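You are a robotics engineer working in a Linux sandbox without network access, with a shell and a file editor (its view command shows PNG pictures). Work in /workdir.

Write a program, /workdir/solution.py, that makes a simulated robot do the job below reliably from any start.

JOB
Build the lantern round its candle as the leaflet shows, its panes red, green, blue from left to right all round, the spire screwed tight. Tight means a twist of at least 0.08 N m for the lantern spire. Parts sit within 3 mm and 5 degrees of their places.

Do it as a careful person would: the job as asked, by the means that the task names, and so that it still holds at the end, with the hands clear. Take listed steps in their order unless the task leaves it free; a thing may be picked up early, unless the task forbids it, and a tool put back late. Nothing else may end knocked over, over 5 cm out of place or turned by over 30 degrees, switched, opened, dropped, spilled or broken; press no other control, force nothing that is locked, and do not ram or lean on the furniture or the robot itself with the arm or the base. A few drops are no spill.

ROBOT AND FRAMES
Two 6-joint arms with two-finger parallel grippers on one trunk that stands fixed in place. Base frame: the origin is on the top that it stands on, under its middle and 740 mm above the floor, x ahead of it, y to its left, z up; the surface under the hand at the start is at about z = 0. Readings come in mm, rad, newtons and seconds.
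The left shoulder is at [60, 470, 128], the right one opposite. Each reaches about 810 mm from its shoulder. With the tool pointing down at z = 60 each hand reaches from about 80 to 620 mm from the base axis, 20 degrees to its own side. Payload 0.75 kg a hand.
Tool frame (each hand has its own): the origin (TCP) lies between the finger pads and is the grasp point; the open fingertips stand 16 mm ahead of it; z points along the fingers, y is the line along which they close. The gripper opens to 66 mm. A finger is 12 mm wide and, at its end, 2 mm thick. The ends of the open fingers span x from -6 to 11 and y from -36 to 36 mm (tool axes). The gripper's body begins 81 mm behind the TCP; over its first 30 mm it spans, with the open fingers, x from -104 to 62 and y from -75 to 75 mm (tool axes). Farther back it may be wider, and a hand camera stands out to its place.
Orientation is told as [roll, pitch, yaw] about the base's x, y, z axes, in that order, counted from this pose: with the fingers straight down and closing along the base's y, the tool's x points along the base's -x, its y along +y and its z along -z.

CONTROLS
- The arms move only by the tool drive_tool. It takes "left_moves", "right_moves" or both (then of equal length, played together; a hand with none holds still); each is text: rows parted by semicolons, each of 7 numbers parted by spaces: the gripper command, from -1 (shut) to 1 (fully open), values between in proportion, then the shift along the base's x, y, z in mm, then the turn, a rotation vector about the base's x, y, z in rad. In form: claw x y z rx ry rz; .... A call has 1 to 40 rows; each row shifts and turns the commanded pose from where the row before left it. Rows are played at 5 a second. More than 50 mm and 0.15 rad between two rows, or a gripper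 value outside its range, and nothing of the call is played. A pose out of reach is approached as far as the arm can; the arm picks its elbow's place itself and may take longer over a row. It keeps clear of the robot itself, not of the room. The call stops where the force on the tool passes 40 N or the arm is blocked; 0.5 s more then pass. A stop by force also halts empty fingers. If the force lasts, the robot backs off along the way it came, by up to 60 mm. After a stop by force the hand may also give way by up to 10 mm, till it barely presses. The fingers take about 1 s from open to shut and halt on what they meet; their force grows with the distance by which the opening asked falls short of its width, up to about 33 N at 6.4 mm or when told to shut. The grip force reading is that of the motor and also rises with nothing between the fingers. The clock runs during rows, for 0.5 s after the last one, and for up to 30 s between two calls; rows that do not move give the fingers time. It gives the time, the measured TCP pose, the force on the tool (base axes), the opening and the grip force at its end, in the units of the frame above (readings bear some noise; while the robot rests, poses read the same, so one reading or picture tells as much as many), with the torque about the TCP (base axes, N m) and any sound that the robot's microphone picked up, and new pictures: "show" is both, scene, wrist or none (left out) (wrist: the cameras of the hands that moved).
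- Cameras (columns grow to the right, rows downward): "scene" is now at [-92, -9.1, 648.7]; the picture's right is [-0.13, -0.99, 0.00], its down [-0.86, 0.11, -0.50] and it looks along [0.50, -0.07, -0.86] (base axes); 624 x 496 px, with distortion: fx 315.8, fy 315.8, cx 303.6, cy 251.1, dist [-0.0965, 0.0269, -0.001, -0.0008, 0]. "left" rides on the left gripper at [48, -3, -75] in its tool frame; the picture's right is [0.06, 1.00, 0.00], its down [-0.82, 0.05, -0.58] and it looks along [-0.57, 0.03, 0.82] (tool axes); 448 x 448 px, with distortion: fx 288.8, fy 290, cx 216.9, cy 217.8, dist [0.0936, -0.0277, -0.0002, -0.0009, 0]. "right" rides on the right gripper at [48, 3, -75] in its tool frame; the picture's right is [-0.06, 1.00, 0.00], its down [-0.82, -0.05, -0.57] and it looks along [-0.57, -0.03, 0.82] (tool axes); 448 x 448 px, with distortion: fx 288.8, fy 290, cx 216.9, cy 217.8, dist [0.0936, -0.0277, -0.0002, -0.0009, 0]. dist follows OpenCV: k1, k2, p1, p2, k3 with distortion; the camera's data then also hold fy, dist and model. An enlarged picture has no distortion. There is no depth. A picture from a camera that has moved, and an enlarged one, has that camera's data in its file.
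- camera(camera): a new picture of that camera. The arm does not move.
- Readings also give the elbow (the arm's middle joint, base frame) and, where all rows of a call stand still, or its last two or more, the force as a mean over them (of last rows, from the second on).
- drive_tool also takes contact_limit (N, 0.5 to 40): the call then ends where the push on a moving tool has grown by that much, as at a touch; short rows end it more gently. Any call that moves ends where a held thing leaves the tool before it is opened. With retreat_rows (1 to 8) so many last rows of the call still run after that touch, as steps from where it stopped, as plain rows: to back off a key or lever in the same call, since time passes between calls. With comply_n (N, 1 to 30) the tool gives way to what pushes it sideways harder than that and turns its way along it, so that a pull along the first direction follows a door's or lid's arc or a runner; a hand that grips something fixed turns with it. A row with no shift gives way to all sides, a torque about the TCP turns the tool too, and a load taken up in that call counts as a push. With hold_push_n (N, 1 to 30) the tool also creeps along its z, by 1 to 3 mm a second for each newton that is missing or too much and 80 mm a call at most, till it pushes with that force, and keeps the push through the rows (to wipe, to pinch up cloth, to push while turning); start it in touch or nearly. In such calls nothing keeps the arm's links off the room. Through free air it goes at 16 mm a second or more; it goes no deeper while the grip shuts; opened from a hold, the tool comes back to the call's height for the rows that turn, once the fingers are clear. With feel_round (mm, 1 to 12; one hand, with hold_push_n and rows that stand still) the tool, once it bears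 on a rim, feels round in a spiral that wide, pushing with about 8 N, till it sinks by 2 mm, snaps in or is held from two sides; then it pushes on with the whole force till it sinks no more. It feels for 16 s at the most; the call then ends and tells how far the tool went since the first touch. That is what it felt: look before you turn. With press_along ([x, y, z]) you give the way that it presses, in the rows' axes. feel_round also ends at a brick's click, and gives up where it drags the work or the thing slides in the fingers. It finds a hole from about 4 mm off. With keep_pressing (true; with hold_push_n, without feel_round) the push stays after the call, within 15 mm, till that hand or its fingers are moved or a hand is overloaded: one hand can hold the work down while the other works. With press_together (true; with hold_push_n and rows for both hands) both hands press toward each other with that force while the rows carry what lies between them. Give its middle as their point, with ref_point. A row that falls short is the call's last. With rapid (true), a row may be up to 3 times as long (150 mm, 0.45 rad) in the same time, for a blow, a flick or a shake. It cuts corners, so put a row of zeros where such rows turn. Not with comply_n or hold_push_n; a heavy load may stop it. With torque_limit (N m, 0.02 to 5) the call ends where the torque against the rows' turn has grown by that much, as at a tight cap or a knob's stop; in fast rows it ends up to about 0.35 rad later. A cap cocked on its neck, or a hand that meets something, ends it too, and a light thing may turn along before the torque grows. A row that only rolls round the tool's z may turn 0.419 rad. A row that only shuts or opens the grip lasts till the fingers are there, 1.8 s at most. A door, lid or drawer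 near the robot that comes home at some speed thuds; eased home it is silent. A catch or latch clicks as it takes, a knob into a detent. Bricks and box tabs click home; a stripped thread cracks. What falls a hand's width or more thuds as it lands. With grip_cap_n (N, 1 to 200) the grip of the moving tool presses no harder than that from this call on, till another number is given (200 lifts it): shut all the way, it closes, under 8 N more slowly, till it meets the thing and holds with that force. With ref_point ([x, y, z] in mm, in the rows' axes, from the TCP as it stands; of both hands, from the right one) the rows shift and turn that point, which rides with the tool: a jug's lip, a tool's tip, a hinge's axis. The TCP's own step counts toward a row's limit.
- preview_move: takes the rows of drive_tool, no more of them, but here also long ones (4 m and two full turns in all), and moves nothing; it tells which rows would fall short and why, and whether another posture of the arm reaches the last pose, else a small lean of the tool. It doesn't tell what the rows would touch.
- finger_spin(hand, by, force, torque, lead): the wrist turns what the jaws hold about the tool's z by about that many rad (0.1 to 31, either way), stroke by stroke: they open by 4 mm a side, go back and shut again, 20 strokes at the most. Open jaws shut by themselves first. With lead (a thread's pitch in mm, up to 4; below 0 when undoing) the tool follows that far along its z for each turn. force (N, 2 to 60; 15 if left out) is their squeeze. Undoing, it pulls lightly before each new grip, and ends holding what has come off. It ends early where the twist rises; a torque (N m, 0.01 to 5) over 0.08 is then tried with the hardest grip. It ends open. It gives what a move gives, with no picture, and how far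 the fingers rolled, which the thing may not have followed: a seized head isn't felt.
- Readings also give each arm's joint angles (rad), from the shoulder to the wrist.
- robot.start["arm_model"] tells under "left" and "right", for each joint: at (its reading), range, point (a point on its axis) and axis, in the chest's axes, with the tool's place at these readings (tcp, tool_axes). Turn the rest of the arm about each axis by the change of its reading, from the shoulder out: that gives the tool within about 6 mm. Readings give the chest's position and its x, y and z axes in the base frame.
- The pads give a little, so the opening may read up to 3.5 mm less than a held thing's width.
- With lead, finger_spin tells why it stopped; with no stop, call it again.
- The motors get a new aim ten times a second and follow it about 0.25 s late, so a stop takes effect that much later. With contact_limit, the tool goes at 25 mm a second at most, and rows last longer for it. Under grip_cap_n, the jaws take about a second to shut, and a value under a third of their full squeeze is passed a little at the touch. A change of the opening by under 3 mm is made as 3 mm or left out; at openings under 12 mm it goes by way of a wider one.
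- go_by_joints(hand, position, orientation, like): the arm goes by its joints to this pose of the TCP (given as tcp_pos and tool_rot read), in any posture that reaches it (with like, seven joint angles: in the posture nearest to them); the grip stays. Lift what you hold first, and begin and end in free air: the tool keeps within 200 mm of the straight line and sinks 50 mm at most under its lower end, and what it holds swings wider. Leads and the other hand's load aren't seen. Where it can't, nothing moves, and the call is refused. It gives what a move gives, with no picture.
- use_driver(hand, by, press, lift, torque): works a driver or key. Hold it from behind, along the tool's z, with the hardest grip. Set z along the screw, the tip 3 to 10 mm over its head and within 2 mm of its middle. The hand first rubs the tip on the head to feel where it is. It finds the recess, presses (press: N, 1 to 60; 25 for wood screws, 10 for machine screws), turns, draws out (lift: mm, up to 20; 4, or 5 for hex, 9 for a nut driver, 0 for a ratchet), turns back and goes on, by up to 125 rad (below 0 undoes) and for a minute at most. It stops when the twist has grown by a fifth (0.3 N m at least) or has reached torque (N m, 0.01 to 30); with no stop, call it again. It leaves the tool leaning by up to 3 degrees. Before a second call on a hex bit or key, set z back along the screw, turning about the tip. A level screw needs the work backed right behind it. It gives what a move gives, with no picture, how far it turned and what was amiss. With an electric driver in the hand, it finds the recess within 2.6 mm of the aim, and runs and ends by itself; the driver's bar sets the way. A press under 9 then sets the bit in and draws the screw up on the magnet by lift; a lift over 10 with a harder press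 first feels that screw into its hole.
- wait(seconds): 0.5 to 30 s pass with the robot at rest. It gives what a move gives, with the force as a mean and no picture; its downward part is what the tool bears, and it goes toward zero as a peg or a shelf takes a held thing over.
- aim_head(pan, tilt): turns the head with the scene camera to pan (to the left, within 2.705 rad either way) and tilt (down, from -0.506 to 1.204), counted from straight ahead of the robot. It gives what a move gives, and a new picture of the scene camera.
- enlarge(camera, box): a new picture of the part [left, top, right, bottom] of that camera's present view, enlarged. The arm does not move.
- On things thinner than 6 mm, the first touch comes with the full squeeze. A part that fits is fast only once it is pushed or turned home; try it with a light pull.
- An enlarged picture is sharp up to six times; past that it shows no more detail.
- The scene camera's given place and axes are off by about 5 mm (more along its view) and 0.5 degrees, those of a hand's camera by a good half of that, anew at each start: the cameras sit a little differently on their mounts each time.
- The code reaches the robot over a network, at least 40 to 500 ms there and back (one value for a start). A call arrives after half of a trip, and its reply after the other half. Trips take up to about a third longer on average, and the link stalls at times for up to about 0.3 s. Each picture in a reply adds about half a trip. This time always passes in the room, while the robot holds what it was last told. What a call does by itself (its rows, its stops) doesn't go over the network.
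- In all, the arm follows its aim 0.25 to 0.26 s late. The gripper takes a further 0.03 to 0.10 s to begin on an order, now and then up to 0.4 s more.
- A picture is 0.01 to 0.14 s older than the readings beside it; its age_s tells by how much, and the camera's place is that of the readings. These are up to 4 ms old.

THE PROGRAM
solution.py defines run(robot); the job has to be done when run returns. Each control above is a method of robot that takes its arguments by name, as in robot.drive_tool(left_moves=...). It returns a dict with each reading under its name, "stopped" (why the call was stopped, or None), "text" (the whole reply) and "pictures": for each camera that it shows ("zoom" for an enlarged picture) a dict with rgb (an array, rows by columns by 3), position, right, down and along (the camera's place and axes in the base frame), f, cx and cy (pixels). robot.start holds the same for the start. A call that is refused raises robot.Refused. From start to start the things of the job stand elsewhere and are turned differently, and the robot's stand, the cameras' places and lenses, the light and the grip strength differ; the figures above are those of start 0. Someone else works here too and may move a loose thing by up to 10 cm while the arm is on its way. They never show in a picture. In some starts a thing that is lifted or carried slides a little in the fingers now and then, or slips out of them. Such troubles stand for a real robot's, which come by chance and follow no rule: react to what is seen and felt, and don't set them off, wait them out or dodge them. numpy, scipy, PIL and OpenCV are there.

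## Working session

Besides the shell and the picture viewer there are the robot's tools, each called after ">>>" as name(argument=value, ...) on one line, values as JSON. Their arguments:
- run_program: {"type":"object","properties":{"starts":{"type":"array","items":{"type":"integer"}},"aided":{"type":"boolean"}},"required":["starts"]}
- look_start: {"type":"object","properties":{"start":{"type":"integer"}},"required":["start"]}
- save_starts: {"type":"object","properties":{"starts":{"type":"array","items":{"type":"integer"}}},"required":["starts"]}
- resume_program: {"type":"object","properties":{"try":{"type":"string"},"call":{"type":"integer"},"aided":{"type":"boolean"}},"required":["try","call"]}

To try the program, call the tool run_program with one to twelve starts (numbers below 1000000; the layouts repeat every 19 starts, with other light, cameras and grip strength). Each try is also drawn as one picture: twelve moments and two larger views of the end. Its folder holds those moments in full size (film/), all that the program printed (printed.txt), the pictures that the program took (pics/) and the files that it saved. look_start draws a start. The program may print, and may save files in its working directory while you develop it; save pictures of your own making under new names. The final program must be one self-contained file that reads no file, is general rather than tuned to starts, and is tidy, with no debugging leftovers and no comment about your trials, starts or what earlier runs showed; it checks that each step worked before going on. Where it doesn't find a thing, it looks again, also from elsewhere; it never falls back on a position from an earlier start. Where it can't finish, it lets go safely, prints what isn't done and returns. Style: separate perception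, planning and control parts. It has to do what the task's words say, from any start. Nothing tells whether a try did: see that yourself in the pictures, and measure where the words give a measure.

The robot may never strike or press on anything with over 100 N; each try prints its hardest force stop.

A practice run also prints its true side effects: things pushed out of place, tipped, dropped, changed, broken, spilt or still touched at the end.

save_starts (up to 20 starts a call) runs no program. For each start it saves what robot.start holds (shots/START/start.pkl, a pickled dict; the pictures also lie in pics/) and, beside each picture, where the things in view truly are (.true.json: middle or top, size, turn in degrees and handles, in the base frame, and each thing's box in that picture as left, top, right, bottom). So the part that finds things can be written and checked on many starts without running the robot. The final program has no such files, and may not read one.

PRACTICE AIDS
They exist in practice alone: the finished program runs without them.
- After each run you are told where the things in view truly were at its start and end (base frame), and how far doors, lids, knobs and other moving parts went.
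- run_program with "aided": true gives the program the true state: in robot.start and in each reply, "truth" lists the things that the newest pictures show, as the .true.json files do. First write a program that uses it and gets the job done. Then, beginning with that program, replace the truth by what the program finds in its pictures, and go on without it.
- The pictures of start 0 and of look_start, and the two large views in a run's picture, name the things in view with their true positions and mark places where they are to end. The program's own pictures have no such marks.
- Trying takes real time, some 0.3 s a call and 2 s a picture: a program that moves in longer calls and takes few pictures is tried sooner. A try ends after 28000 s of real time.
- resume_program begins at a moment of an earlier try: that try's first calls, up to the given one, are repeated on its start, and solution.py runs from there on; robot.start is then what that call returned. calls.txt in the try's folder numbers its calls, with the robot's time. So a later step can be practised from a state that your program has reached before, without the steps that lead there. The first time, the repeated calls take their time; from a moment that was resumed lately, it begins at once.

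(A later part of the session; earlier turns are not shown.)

View /workdir/view/a.png

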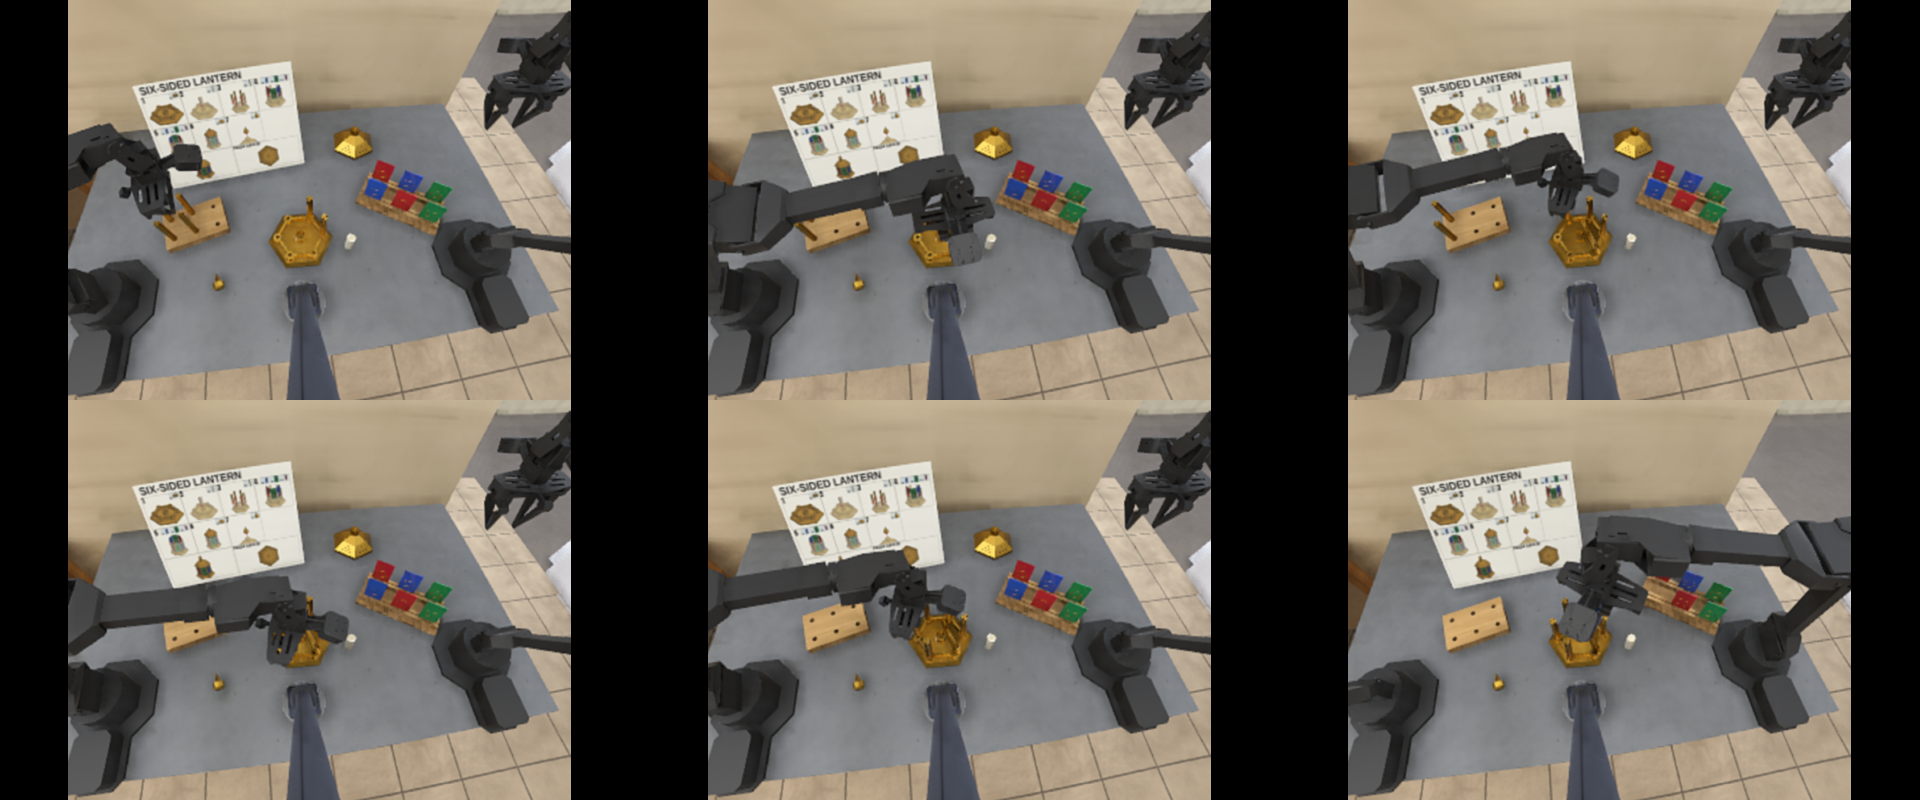

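>>> resume_program(try="019_start0", call=128, aided=true)

```text
start 0: the program ran to its end; ended at 305 s after 53 calls; force stops 0; side effects: fanous pane is still touched; picture: runs/021_start0/film.png
truly, at the start (base frame, mm): lantern foot middle [207.0, 67.0, 17.0], turned -107.0 degrees; candle stub middle [135.0, -138.0, 30.0], turned -128.0 degrees; lantern post middle [204.0, 327.0, 66.0], turned 15.0 degrees; lantern post middle [219.0, 269.0, 66.0], turned 15.0 degrees; lantern post middle [234.0, 211.0, 66.0], turned 15.0 degrees; lantern post middle [262.0, 343.0, 66.0], turned 15.0 degrees; lantern post middle [277.0, 285.0, 66.0], turned 15.0 degrees; lantern post middle [292.0, 227.0, 66.0], turned 15.0 degrees; red pane middle [219.0, -301.0, 57.0], turned -124.0 degrees; green pane middle [231.0, -408.0, 57.0], turned -124.0 degrees; blue pane middle [264.0, -233.0, 57.0], turned -124.0 degrees; red pane middle [322.0, -271.0, 57.0], turned -124.0 degrees; green pane middle [173.0, -369.0, 57.0], turned -124.0 degrees; blue pane middle [277.0, -340.0, 57.0], turned -124.0 degrees; lantern roof middle [499.0, -228.0, 40.0], turned 82.0 degrees; lantern spire middle [79.0, 208.0, 14.0], turned -166.0 degrees
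truly, at the end (base frame, mm): lantern foot middle [170.0, -11.0, 17.0], turned -122.0 degrees; candle stub middle [135.0, -138.0, 30.0], turned -128.0 degrees; lantern post middle [119.0, 21.0, 73.0], turned 27.0 degrees; lantern post middle [160.0, -37.0, 35.0], turned -115.0 degrees; lantern post middle [167.0, -71.0, 73.0], turned 28.0 degrees; lantern post middle [172.0, 49.0, 73.0], turned -32.0 degrees; lantern post middle [223.0, 18.0, 73.0], turned 28.0 degrees; lantern post middle [221.0, -42.0, 73.0], turned -32.0 degrees; red pane middle [220.0, -301.0, 57.0], turned -125.0 degrees; green pane middle [231.0, -408.0, 57.0], turned -125.0 degrees; blue pane middle [142.0, -55.0, 188.0], turned -32.0 degrees; green pane middle [173.0, -368.0, 57.0], turned -125.0 degrees; blue pane middle [277.0, -341.0, 57.0], turned -125.0 degrees; lantern spire middle [79.0, 208.0, 14.0], turned -166.0 degrees; post block middle [248.0, 277.0, 13.0], turned -75.0 degrees; pane block middle [249.0, -321.0, 14.0], turned -125.0 degrees
```

```bash
cd /workdir && d=runs/021_start0; cat $d/log.txt | cut -c1-150 | grep -v held
```

```text
 243.9 c130 [1] pane sup 0.84 n 153 [ 2.25 -3.69 -0.76 -0.36 -0.54 -0.54]
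 247.2 c131 at pane [ 0.7  -0.38  0.74 -0.02 -0.1  -0.21] tilt 0.74
 248.4 c132 width 1.80
 254.9 c136 [3] foot sup 0.93 n 1272 [ 0.75 -2.44 -0.49  0.48 -0.1  -0.22]
 259.9 c137 CHECKPOINT pane call 137
 261.7 c140 [5] foot sup 0.94 n 1093 [-0.21  0.45 -0.    0.03 -0.    0.02]
 263.7 c142 over A [ 0.72 -0.09  3.9 ] B [0.72 0.02 3.86] rot [-0.12 -0.04 -0.12]
 265.4 c143   peck A [ 0.42 -0.16 -4.38] B [ 0.42 -0.03 -4.3 ] rot [-0.01  0.09 -0.15] [1.1 5.  1.9]
 265.4 c145   seen A [ 0.24 -0.15 -4.07] B [ 0.24 -0.05 -3.8 ] rot [ 0.    0.29 -0.11]
 269.1 c147 over A [-0.6  -0.78  3.25] B [-0.6  -0.81  3.09] rot [-0.1  -0.17  0.04]
 270.7 c148   peck A [-0.49 -0.68 -4.48] B [-0.49 -0.79 -4.58] rot [ 0.13 -0.11  0.12] [0.2 4.4 2.8]
 270.7 c150   seen A [-0.25 -0.76 -4.64] B [-0.25 -0.87 -4.93] rot [ 0.07 -0.32  0.11]
 274.4 c152 over A [-0.77 -0.44  4.05] B [-0.77 -0.41  4.01] rot [-0.34 -0.05 -0.04]
 276.0 c153   peck A [-0.12  0.38 -4.06] B [-0.12  0.44 -4.2 ] rot [-0.05 -0.15 -0.07] [2.2 8.4 1.8]
 276.0 c155   seen A [-0.38  0.48 -3.91] B [-0.38  0.52 -3.85] rot [ 0.03  0.07 -0.04]
 279.7 c157 over A [ 0.17 -0.6   3.06] B [ 0.17 -0.5   3.01] rot [-0.25 -0.05 -0.11]
 281.3 c158   peck A [-0.13 -0.08 -4.31] B [-0.13 -0.05 -4.25] rot [ 0.03  0.07 -0.03] [0.9 4.8 2.5]
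 281.3 c160   seen A [-0.15 -0.16 -4.3 ] B [-0.15 -0.1  -4.24] rot [-0.03  0.07 -0.07]
 285.0 c162 over A [ 0.63 -0.79  4.35] B [ 0.63 -1.01  4.2 ] rot [-0.27 -0.17  0.24]
 286.7 c163   peck A [-0.12  0.6  -2.6 ] B [-0.12  0.63 -2.53] rot [ 0.19  0.07 -0.03] [0.2 2.7 2.3]
 286.7 c165   seen A [ 0.08  0.61 -2.37] B [ 0.08  0.51 -2.38] rot [ 0.23 -0.01  0.11]
 290.6 c167 over A [-0.02 -0.5   4.9 ] B [-0.02 -0.43  4.78] rot [-0.1  -0.13 -0.08]
 292.3 c168   peck A [-0.04 -0.14 -3.78] B [-0.04 -0.2  -3.78] rot [ 0.06 -0.01  0.06] [1.6 4.  2.2]
 292.3 c170   seen A [-1.22 -0.13 -3.57] B [-1.22 -0.09 -2.82] rot [ 0.05  0.82 -0.05]
 296.2 c172 over A [ 0.02 -0.16  4.08] B [ 0.02 -0.19  3.84] rot [ 0.08 -0.27  0.04]
 297.8 c173   peck A [ 0.28 -1.41 -5.83] B [ 0.28 -1.42 -5.81] rot [-0.22  0.02  0.02] [0.1 1.6 2.3]
 297.8 c175   seen A [ 0.91 -1.51 -5.69] B [ 0.91 -1.52 -5.96] rot [-0.28 -0.3   0.01]
 301.5 c177 over A [-0.23 -0.51  4.66] B [-0.23 -0.53  4.59] rot [-0.05 -0.07  0.03]
 303.1 c178   peck A [ 0.19 -1.38 -5.85] B [ 0.19 -1.39 -5.91] rot [-0.17 -0.07  0.02] [0.8 0.7 2.2]
 303.1 c180   seen A [ -0.26  -1.35 -13.49] B [ -0.26  -1.38 -13.39] rot [-0.16  0.12  0.04]
```

```bash
cd /workdir && ls && wc -l src/*.py
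```

```text
__pycache__
dev.py
devhooks.py
exp.py
id5.pkl
lab.py
lags.py
layouts.py
m_fing.py
m_foot.py
m_more.py
m_peg.py
m_rack.py
m_rest.py
mos.py
pics
rec.py
replay.py
runs
shots
solution.py
src
start0
t1.py
t10.py
t11.py
t12.py
t2.py
t3.py
t4.py
t5.py
t6.py
t7.py
t8.py
t9.py
view
xp.py
   90 src/a_geometry.py
  133 src/b_shape.py
  167 src/c_parts.py
  205 src/d_fit.py
   99 src/e_world.py
   71 src/g_kin.py
  190 src/h_arm.py
   32 src/i_calibration.py
  137 src/j_planner.py
  109 src/k_grasps.py
  186 src/l_skills.py
 1419 total
```

```bash
cd /workdir && cat src/a_geometry.py src/b_shape.py src/c_parts.py
```

```text
from functools import cached_property

import cv2
import numpy as np
from scipy.spatial import ConvexHull
from scipy.spatial.transform import Rotation

# =============================================================================
# Geometry: poses are 4 x 4 matrices, lengths are mm, angles are rad
# =============================================================================

EX, EY, EZ = np.eye(3)
DEG = np.pi / 180
SIXTH = np.pi / 3
FINGERS_DOWN = np.diag([-1.0, 1.0, -1.0])


def unit(v):
    v = np.asarray(v, float)
    return v / (np.linalg.norm(v, axis=-1, keepdims=True) + 1e-12)


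def wrap(angle, period=2 * np.pi):
    return (angle + period / 2) % period - period / 2


def polar(radius, angle, z=0.0):
    return np.stack(np.broadcast_arrays(radius * np.cos(angle), radius * np.sin(angle), z), -1)


def rotation(vector):
    return cv2.Rodrigues(np.asarray(vector, float))[0]


def rotation_vector(matrix):
    return Rotation.from_matrix(matrix[:3, :3]).as_rotvec()


def pose(position=(0, 0, 0), axes=None):
    out = np.eye(4)
    out[:3, 3] = position
    if axes is not None:
        out[:3, :3] = axes
    return out


def shift(x=0.0, y=0.0, z=0.0):
    return pose((x, y, z))


def turn(axis, angle):
    return pose(axes=rotation(np.asarray(axis, float) * angle))


def upright(position, yaw):
    return pose(position, rotation(EZ * yaw))


def inverse(t):
    return pose(-t[:3, :3].T @ t[:3, 3], t[:3, :3].T)


def apply(t, points):
    return np.asarray(points, float) @ t[:3, :3].T + t[:3, 3]


def nudged(t, step):
    """The pose shifted by step[:3] and turned about its own origin by step[3:]."""
    return pose(t[:3, 3] + step[:3], rotation(step[3:]) @ t[:3, :3])


def difference(goal, t):
    """The step for which nudged(t, step) is goal."""
    return np.r_[goal[:3, 3] - t[:3, 3], rotation_vector(goal[:3, :3] @ t[:3, :3].T)]


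def heading(v):
    return float(np.arctan2(v[1], v[0]))


def lean(t):
    """The angle between the pose's z axis and the vertical."""
    return float(np.arccos(np.clip(t[2, 2], -1, 1)))


def turn_between(a, b):
    """The shortest rotation that takes direction a to direction b."""
    a, b = unit(a), unit(b)
    axis = np.cross(a, b)
    return rotation(unit(axis) * np.arctan2(np.linalg.norm(axis), a @ b))
from a_geometry import *
# =============================================================================
# Perception: models of the things, as edges to look for and solids that hide them
# =============================================================================


class Shape:
    def __init__(self, spacing=2.0):
        self.spacing = spacing
        self.points = np.zeros((0, 3))
        self.tangents = np.zeros((0, 3))
        self.weights = np.zeros(0)
        self.cones = []
        self.solids = []

    def _add(self, points, tangents, weights):
        self.points = np.vstack([self.points, points])
        self.tangents = np.vstack([self.tangents, np.broadcast_to(tangents, points.shape)])
        self.weights = np.r_[self.weights, np.broadcast_to(weights, len(points))]

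    def _fractions(self, length, spacing):
        count = max(2, int(length / (spacing or self.spacing) + 0.37))
        return (np.arange(count) + 0.5) / count

    def line(self, a, b, weight=1.0, spacing=None):
        a, b = np.asarray(a, float), np.asarray(b, float)
        along = self._fractions(np.linalg.norm(b - a), spacing)
        self._add(a + along[:, None] * (b - a), unit(b - a), weight)

    def loop(self, corners, weight=1.0, spacing=None):
        for a, b in zip(corners, np.roll(corners, -1, 0)):
            self.line(a, b, weight, spacing)

    def arc(self, centre, radius, start=0.0, end=2 * np.pi, weight=1.0, spacing=None):
        angles = start + (end - start) * self._fractions(radius * (end - start), spacing)
        self._add(np.asarray(centre) + polar(radius, angles), polar(1, angles + np.pi / 2), weight)

    def hull(self, corners):
        """Adds the convex hull of the corners as a solid."""
        corners = np.asarray(corners, float)
        planes = np.unique(np.round(ConvexHull(corners).equations, 5), axis=0)
        middle = corners.mean(0)
        self.solids.append((planes, middle, np.linalg.norm(corners - middle, axis=1).max(), corners))

    def box(self, low, high, weight=1.0, spacing=None):
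        corners = box_corners(low, high)
        for a in range(8):
            for bit in (1, 2, 4):
                if weight and not a & bit:
                    self.line(corners[a], corners[a | bit], weight, spacing)
        self.hull(corners)

    def cone(self, xy, z0, r0, z1, r1, weight=1.0, spacing=None):
        """Adds a round solid with an axis along z; its outline depends on the view."""
        centre = np.array([xy[0], xy[1], 0.0])
        if weight:
            along = self._fractions(np.hypot(z1 - z0, r1 - r0), spacing)
            self.cones.append((centre, z0 + along * (z1 - z0), r0 + along * (r1 - r0),
                               (r1 - r0) / (z1 - z0), weight))
        angles = np.arange(20) * np.pi / 10
        self.hull(centre + np.vstack([polar(r0, angles, z0), polar(r1, angles, z1)]))

    def include(self, other, where, weight=1.0):
        """Adds another shape that stands upright at the given pose."""
        self._add(apply(where, other.points), other.tangents @ where[:3, :3].T, weight * other.weights)
        for centre, z, r, slope, cone_weight in other.cones:
            self.cones.append((apply(where, centre) * (1, 1, 0), z + where[2, 3], r, slope, weight * cone_weight))
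        for planes, middle, radius, corners in other.solids:
            self.solids.append((planes @ inverse(where), apply(where, middle), radius, apply(where, corners)))

    @cached_property
    def corners(self):
        return np.vstack([solid[3] for solid in self.solids])

    @cached_property
    def bounds(self):
        return np.array([self.corners.min(0), self.corners.max(0)])

    @cached_property
    def skin(self):
        """Points spread over the surface of the solids."""
        pitch = np.clip(np.ptp(self.bounds, axis=0).max() / 22, 5, 20)
        points = []
        for _, _, _, corners in self.solids:
            for triangle in corners[ConvexHull(corners).simplices]:
                n = 1 + int(np.linalg.norm(triangle - np.roll(triangle, 1, 0), axis=1).max() / pitch)
                shares = np.array([(a, b, n - a - b) for a in range(n + 1) for b in range(n + 1 - a)]) / n
                points.append(shares @ triangle)
        points = np.vstack(points)
        points = points[np.argsort(-np.linalg.norm(points - self.bounds.mean(0), axis=1))]
        return points[np.unique(np.floor(points / pitch), axis=0, return_index=True)[1]]

    def edges(self, eye):
        """Points, tangents and weights of all edges as seen from eye, hidden ones included."""
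        points, tangents, weights = [self.points], [self.tangents], [self.weights]
        for centre, z, r, slope, weight in self.cones:
            e = eye - centre
            cosine = (r[0] + slope * (e[2] - z[0])) / (np.hypot(e[0], e[1]) + 1e-9)
            if abs(cosine) < 0.97:
                for side in (-1, 1):
                    angle = heading(e) + side * np.arccos(cosine)
                    points.append(centre + polar(r, angle, z))
                    tangents.append(np.tile(unit(polar(slope, angle, 1.0)), (len(z), 1)))
                    weights.append(np.full(len(z), weight))
        return np.vstack(points), np.vstack(tangents), np.concatenate(weights)

    def hides(self, eye, points, margin):
        """Which points lie behind the solids, when these are grown by margin."""
        hidden = np.zeros(len(points), bool)
        rays = points - eye
        length2 = (rays ** 2).sum(1)
        for planes, middle, radius, _ in self.solids:
            nearest = np.clip(rays @ (middle - eye) / length2, 0, 1)
            miss = np.linalg.norm(eye + nearest[:, None] * rays - middle, axis=1)
            near = np.flatnonzero((miss < radius + abs(margin)) & ~hidden)
            if not len(near):
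                continue
            rate = rays[near] @ planes[:, :3].T
            rate[np.abs(rate) < 1e-9] = 1e-9
            crossing = -(planes[:, :3] @ eye + planes[:, 3] - margin) / rate
            enter = np.where(rate < 0, crossing, 0).max(1)
            leave = np.where(rate > 0, crossing, 1).min(1)
            hidden[near] = np.maximum(enter, 0) < np.minimum(leave, 1)
        return hidden


def hexagon(radius, z):
    return polar(radius, np.arange(6) * SIXTH, z)


def box_corners(low, high):
    return np.array([[x, y, z] for x in (low[0], high[0]) for y in (low[1], high[1])
                     for z in (low[2], high[2])], float)
from b_shape import *
# =============================================================================
# Perception: the parts of the lantern
# =============================================================================

RING_RADIUS = 60.0
FOOT_TOP = 33.0


def foot_shape():
    """Origin under the middle; a socket lies on the x axis."""
    shape = Shape(2.5)
    tiers = [hexagon(88, 0), hexagon(88, 7), hexagon(78, 16)]
    for tier in tiers:
        shape.loop(tier)
    shape.hull(np.vstack(tiers))
    for k in range(6):
        angle = k * SIXTH
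        socket = polar(RING_RADIUS, angle, FOOT_TOP)
        shape.loop(socket + polar(7.45, angle + np.pi + np.arange(3) * 2 * SIXTH), spacing=1.2)
        shape.arc(socket, 10.8, angle - 1.7, angle + 1.7, weight=0.3)
        shape.cone(socket, 16, 11, FOOT_TOP, 11, weight=0.5)
        wall = turn(EZ, angle + SIXTH / 2) @ shift(RING_RADIUS * np.cos(SIXTH / 2))
        for x in (-2.8, 2.8):
            shape.line(*apply(wall, [[x, -18, FOOT_TOP], [x, 18, FOOT_TOP]]), weight=0.5)
        shape.hull(apply(wall, box_corners((-2.8, -25, 16), (2.8, 25, FOOT_TOP))))
    shape.arc((0, 0, FOOT_TOP), 14.45)
    shape.arc((0, 0, FOOT_TOP), 11.4)
    shape.cone((0, 0), 16, 14.45, FOOT_TOP, 14.45)
    return shape


POST_RADIUS, POST_LENGTH, PEG_LENGTH = 7.92, 112.0, 16.0
GROOVE_HALF_WIDTH, GROOVE_FLOOR = 1.9, 3.5


def post_shape():
    """Origin under the peg; a groove faces along x."""
    shape = Shape(1.0)
    gap = np.arcsin(GROOVE_HALF_WIDTH / POST_RADIUS)
    lip, floor = POST_RADIUS * np.cos(gap), GROOVE_FLOOR
    for k in range(3):
        angle = k * 2 * SIXTH
        for z in (PEG_LENGTH, POST_LENGTH):
            shape.arc((0, 0, z), POST_RADIUS, angle + gap, angle + 2 * SIXTH - gap)
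        groove = apply(turn(EZ, angle), [[x, y * GROOVE_HALF_WIDTH, POST_LENGTH]
                                         for x, y in ((lip, -1), (floor, -1), (floor, 1), (lip, 1))])
        for a, b in zip(groove, groove[1:]):
            shape.line(a, b)
        for corner in groove[[0, 3]]:
            shape.line(corner, corner - (POST_LENGTH - PEG_LENGTH) * EZ, spacing=3)
    shape.cone((0, 0), PEG_LENGTH, POST_RADIUS, POST_LENGTH, POST_RADIUS, spacing=3)
    peg = [np.vstack([apply(turn(EZ, k * 2 * SIXTH), [[-corner, flat, z], [-corner, -flat, z]]) for k in range(3)])
           for z, corner, flat in ((0, 3.5, 0.1), (3, 5.95, 0.65), (PEG_LENGTH, 5.95, 0.65))]
    shape.loop(peg[1], spacing=0.7)
    shape.hull(np.vstack(peg))
    return shape


PANE_WIDTH, PANE_THICKNESS, PANE_HEIGHT = 52.0, 3.0, 94.0


def pane_shape():
    """Origin under the middle; x runs along the width."""
    shape = Shape(1.5)
    shape.box((-PANE_WIDTH / 2, -PANE_THICKNESS / 2, 0), (PANE_WIDTH / 2, PANE_THICKNESS / 2, PANE_HEIGHT))
    return shape


def turned_shape(profile, spacing):
    """A round part from its profile, which lists heights and radii."""
    shape = Shape(spacing)
    for (z0, r0), (z1, r1) in zip(profile, profile[1:]):
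        shape.cone((0, 0), z0, r0, z1, r1)
    for z, radius in profile:
        shape.arc((0, 0, z), radius)
    return shape


CANDLE_PROFILE = [(0, 11), (58, 11), (60, 9)]
SPIRE_PROFILE = [(0, 10), (4, 14), (17, 14), (24, 5.8), (42, 1.5)]
ROOF_PROFILE = [(0, 73.5), (12, 73.5), (37, 44), (51.5, 14)]
KNOB_RADIUS, KNOB_TOP, STUD_RADIUS, STUD_TOP = 12.5, 70.5, 2.5, 80.0


def roof_shape():
    """Origin under the middle; a corner lies on the x axis."""
    shape = Shape(2.5)
    tiers = [hexagon(radius, z) for z, radius in ROOF_PROFILE]
    for tier in tiers:
        shape.loop(tier)
    for lower, upper in zip(tiers, tiers[1:]):
        for a, b in zip(lower, upper):
            shape.line(a, b)
    shape.hull(np.vstack(tiers))
    for z0, z1, radius in ((ROOF_PROFILE[-1][0], KNOB_TOP, KNOB_RADIUS), (KNOB_TOP, STUD_TOP, STUD_RADIUS)):
        shape.cone((0, 0), z0, radius, z1, radius, spacing=1.2)
        shape.arc((0, 0, z1), radius, spacing=1.2)
    return shape


POST_PLACES = [shift(x, y, 10) for x in (-30, 30) for y in (-60, 0, 60)]
PANE_PLACES = [shift(x, y, 10) for x in (-82, 0, 82) for y in (-35, 35)]


def post_rack_shape():
    shape = Shape(3.0)
    shape.box((-55, -85, 0), (55, 85, 26))
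    return shape


def pane_rack_shape():
    shape = Shape(3.0)
    shape.box((-125.5, -60, 0), (125.5, 60, 10))
    for y in (-47, -32.9, 23, 37.1):
        shape.box((-118, y, 10), (118, y + 9.9, 28), weight=0.5)
    return shape


def leaflet_shape():
    """A tent; origin in the middle of the printed face's lower edge, x to the back."""
    shape = Shape(6.0)
    face = np.array([[0, -210, 0], [0, 210, 0], [94, 210, 282], [94, -210, 282]])
    shape.loop(face)
    shape.hull(np.vstack([face, [[188, -210, 0], [188, 210, 0]]]))
    return shape


def stand_shape():
    """The robot's fixed parts: the head's pole and the arms' bases."""
    shape = Shape()
    for xy, radius, top in (((0, 0), 62, 45), ((0, 0), 45, 105), ((60, 470), 110, 20), ((60, -470), 110, 20),
                            ((60, 470), 75, 130), ((60, -470), 75, 130)):
        shape.cone(xy, 0, radius, top, radius, weight=0)
    ring = polar(24, np.arange(8) * np.pi / 4)
    shape.hull(np.vstack([ring + (-10, 0, 105), ring + (-180, 0, 584)]))
    shape.box((-200, -70, 590), (-70, 70, 700), weight=0)
    return shape


PAD, FINGERTIP = np.array([2.5, 0.0, 8.0]), 16.0


def gripper_shape(width):
    """The fingers at this opening, in the tool's frame."""
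    shape = Shape(1.0)
    for side in (-1, 1):
        def place(points):
            return (np.asarray(points, float) + (0, width / 2, 0)) * (1, side, 1)
        shape.line(*place([[8.04, 2.3, 16], [14.3, 15.5, -15]]))
        shape.line(*place([[8.04, 0, 16], [-1.85, 0, 16]]), spacing=0.7)
        shape.line(*place([[-1.85, 0, 16], [-13, 3, -15]]))
        sections = ((16, -1.85, 8.04, 2.3), (-15, -13, 14.3, 15.5), (-55, -27, 23, 30))
        shape.hull(place([[x, y, z] for z, low, high, thick in sections for x in (low, high) for y in (0.3, thick)]))
        shape.hull(place(box_corners((-30, 4, -85), (29, 45, -43))))
    return shape


FOOT, POST, PANE, ROOF = foot_shape(), post_shape(), pane_shape(), roof_shape()
CANDLE, SPIRE = turned_shape(CANDLE_PROFILE, 1.2), turned_shape(SPIRE_PROFILE, 0.8)
POST_RACK, PANE_RACK, LEAFLET, STAND = post_rack_shape(), pane_rack_shape(), leaflet_shape(), stand_shape()

SOCKETS = [turn(EZ, k * SIXTH) @ shift(RING_RADIUS, 0, FOOT_TOP - PEG_LENGTH) for k in range(6)]
SLOTS = [turn(EZ, (k + 0.5) * SIXTH) @ shift(RING_RADIUS * np.cos(SIXTH / 2), 0, FOOT_TOP) @ turn(EZ, np.pi / 2)
         for k in range(6)]
POST_TOP = FOOT_TOP - PEG_LENGTH + POST_LENGTH
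CUP, ROOF_SEAT = shift(z=16), shift(z=POST_TOP - 8)
```

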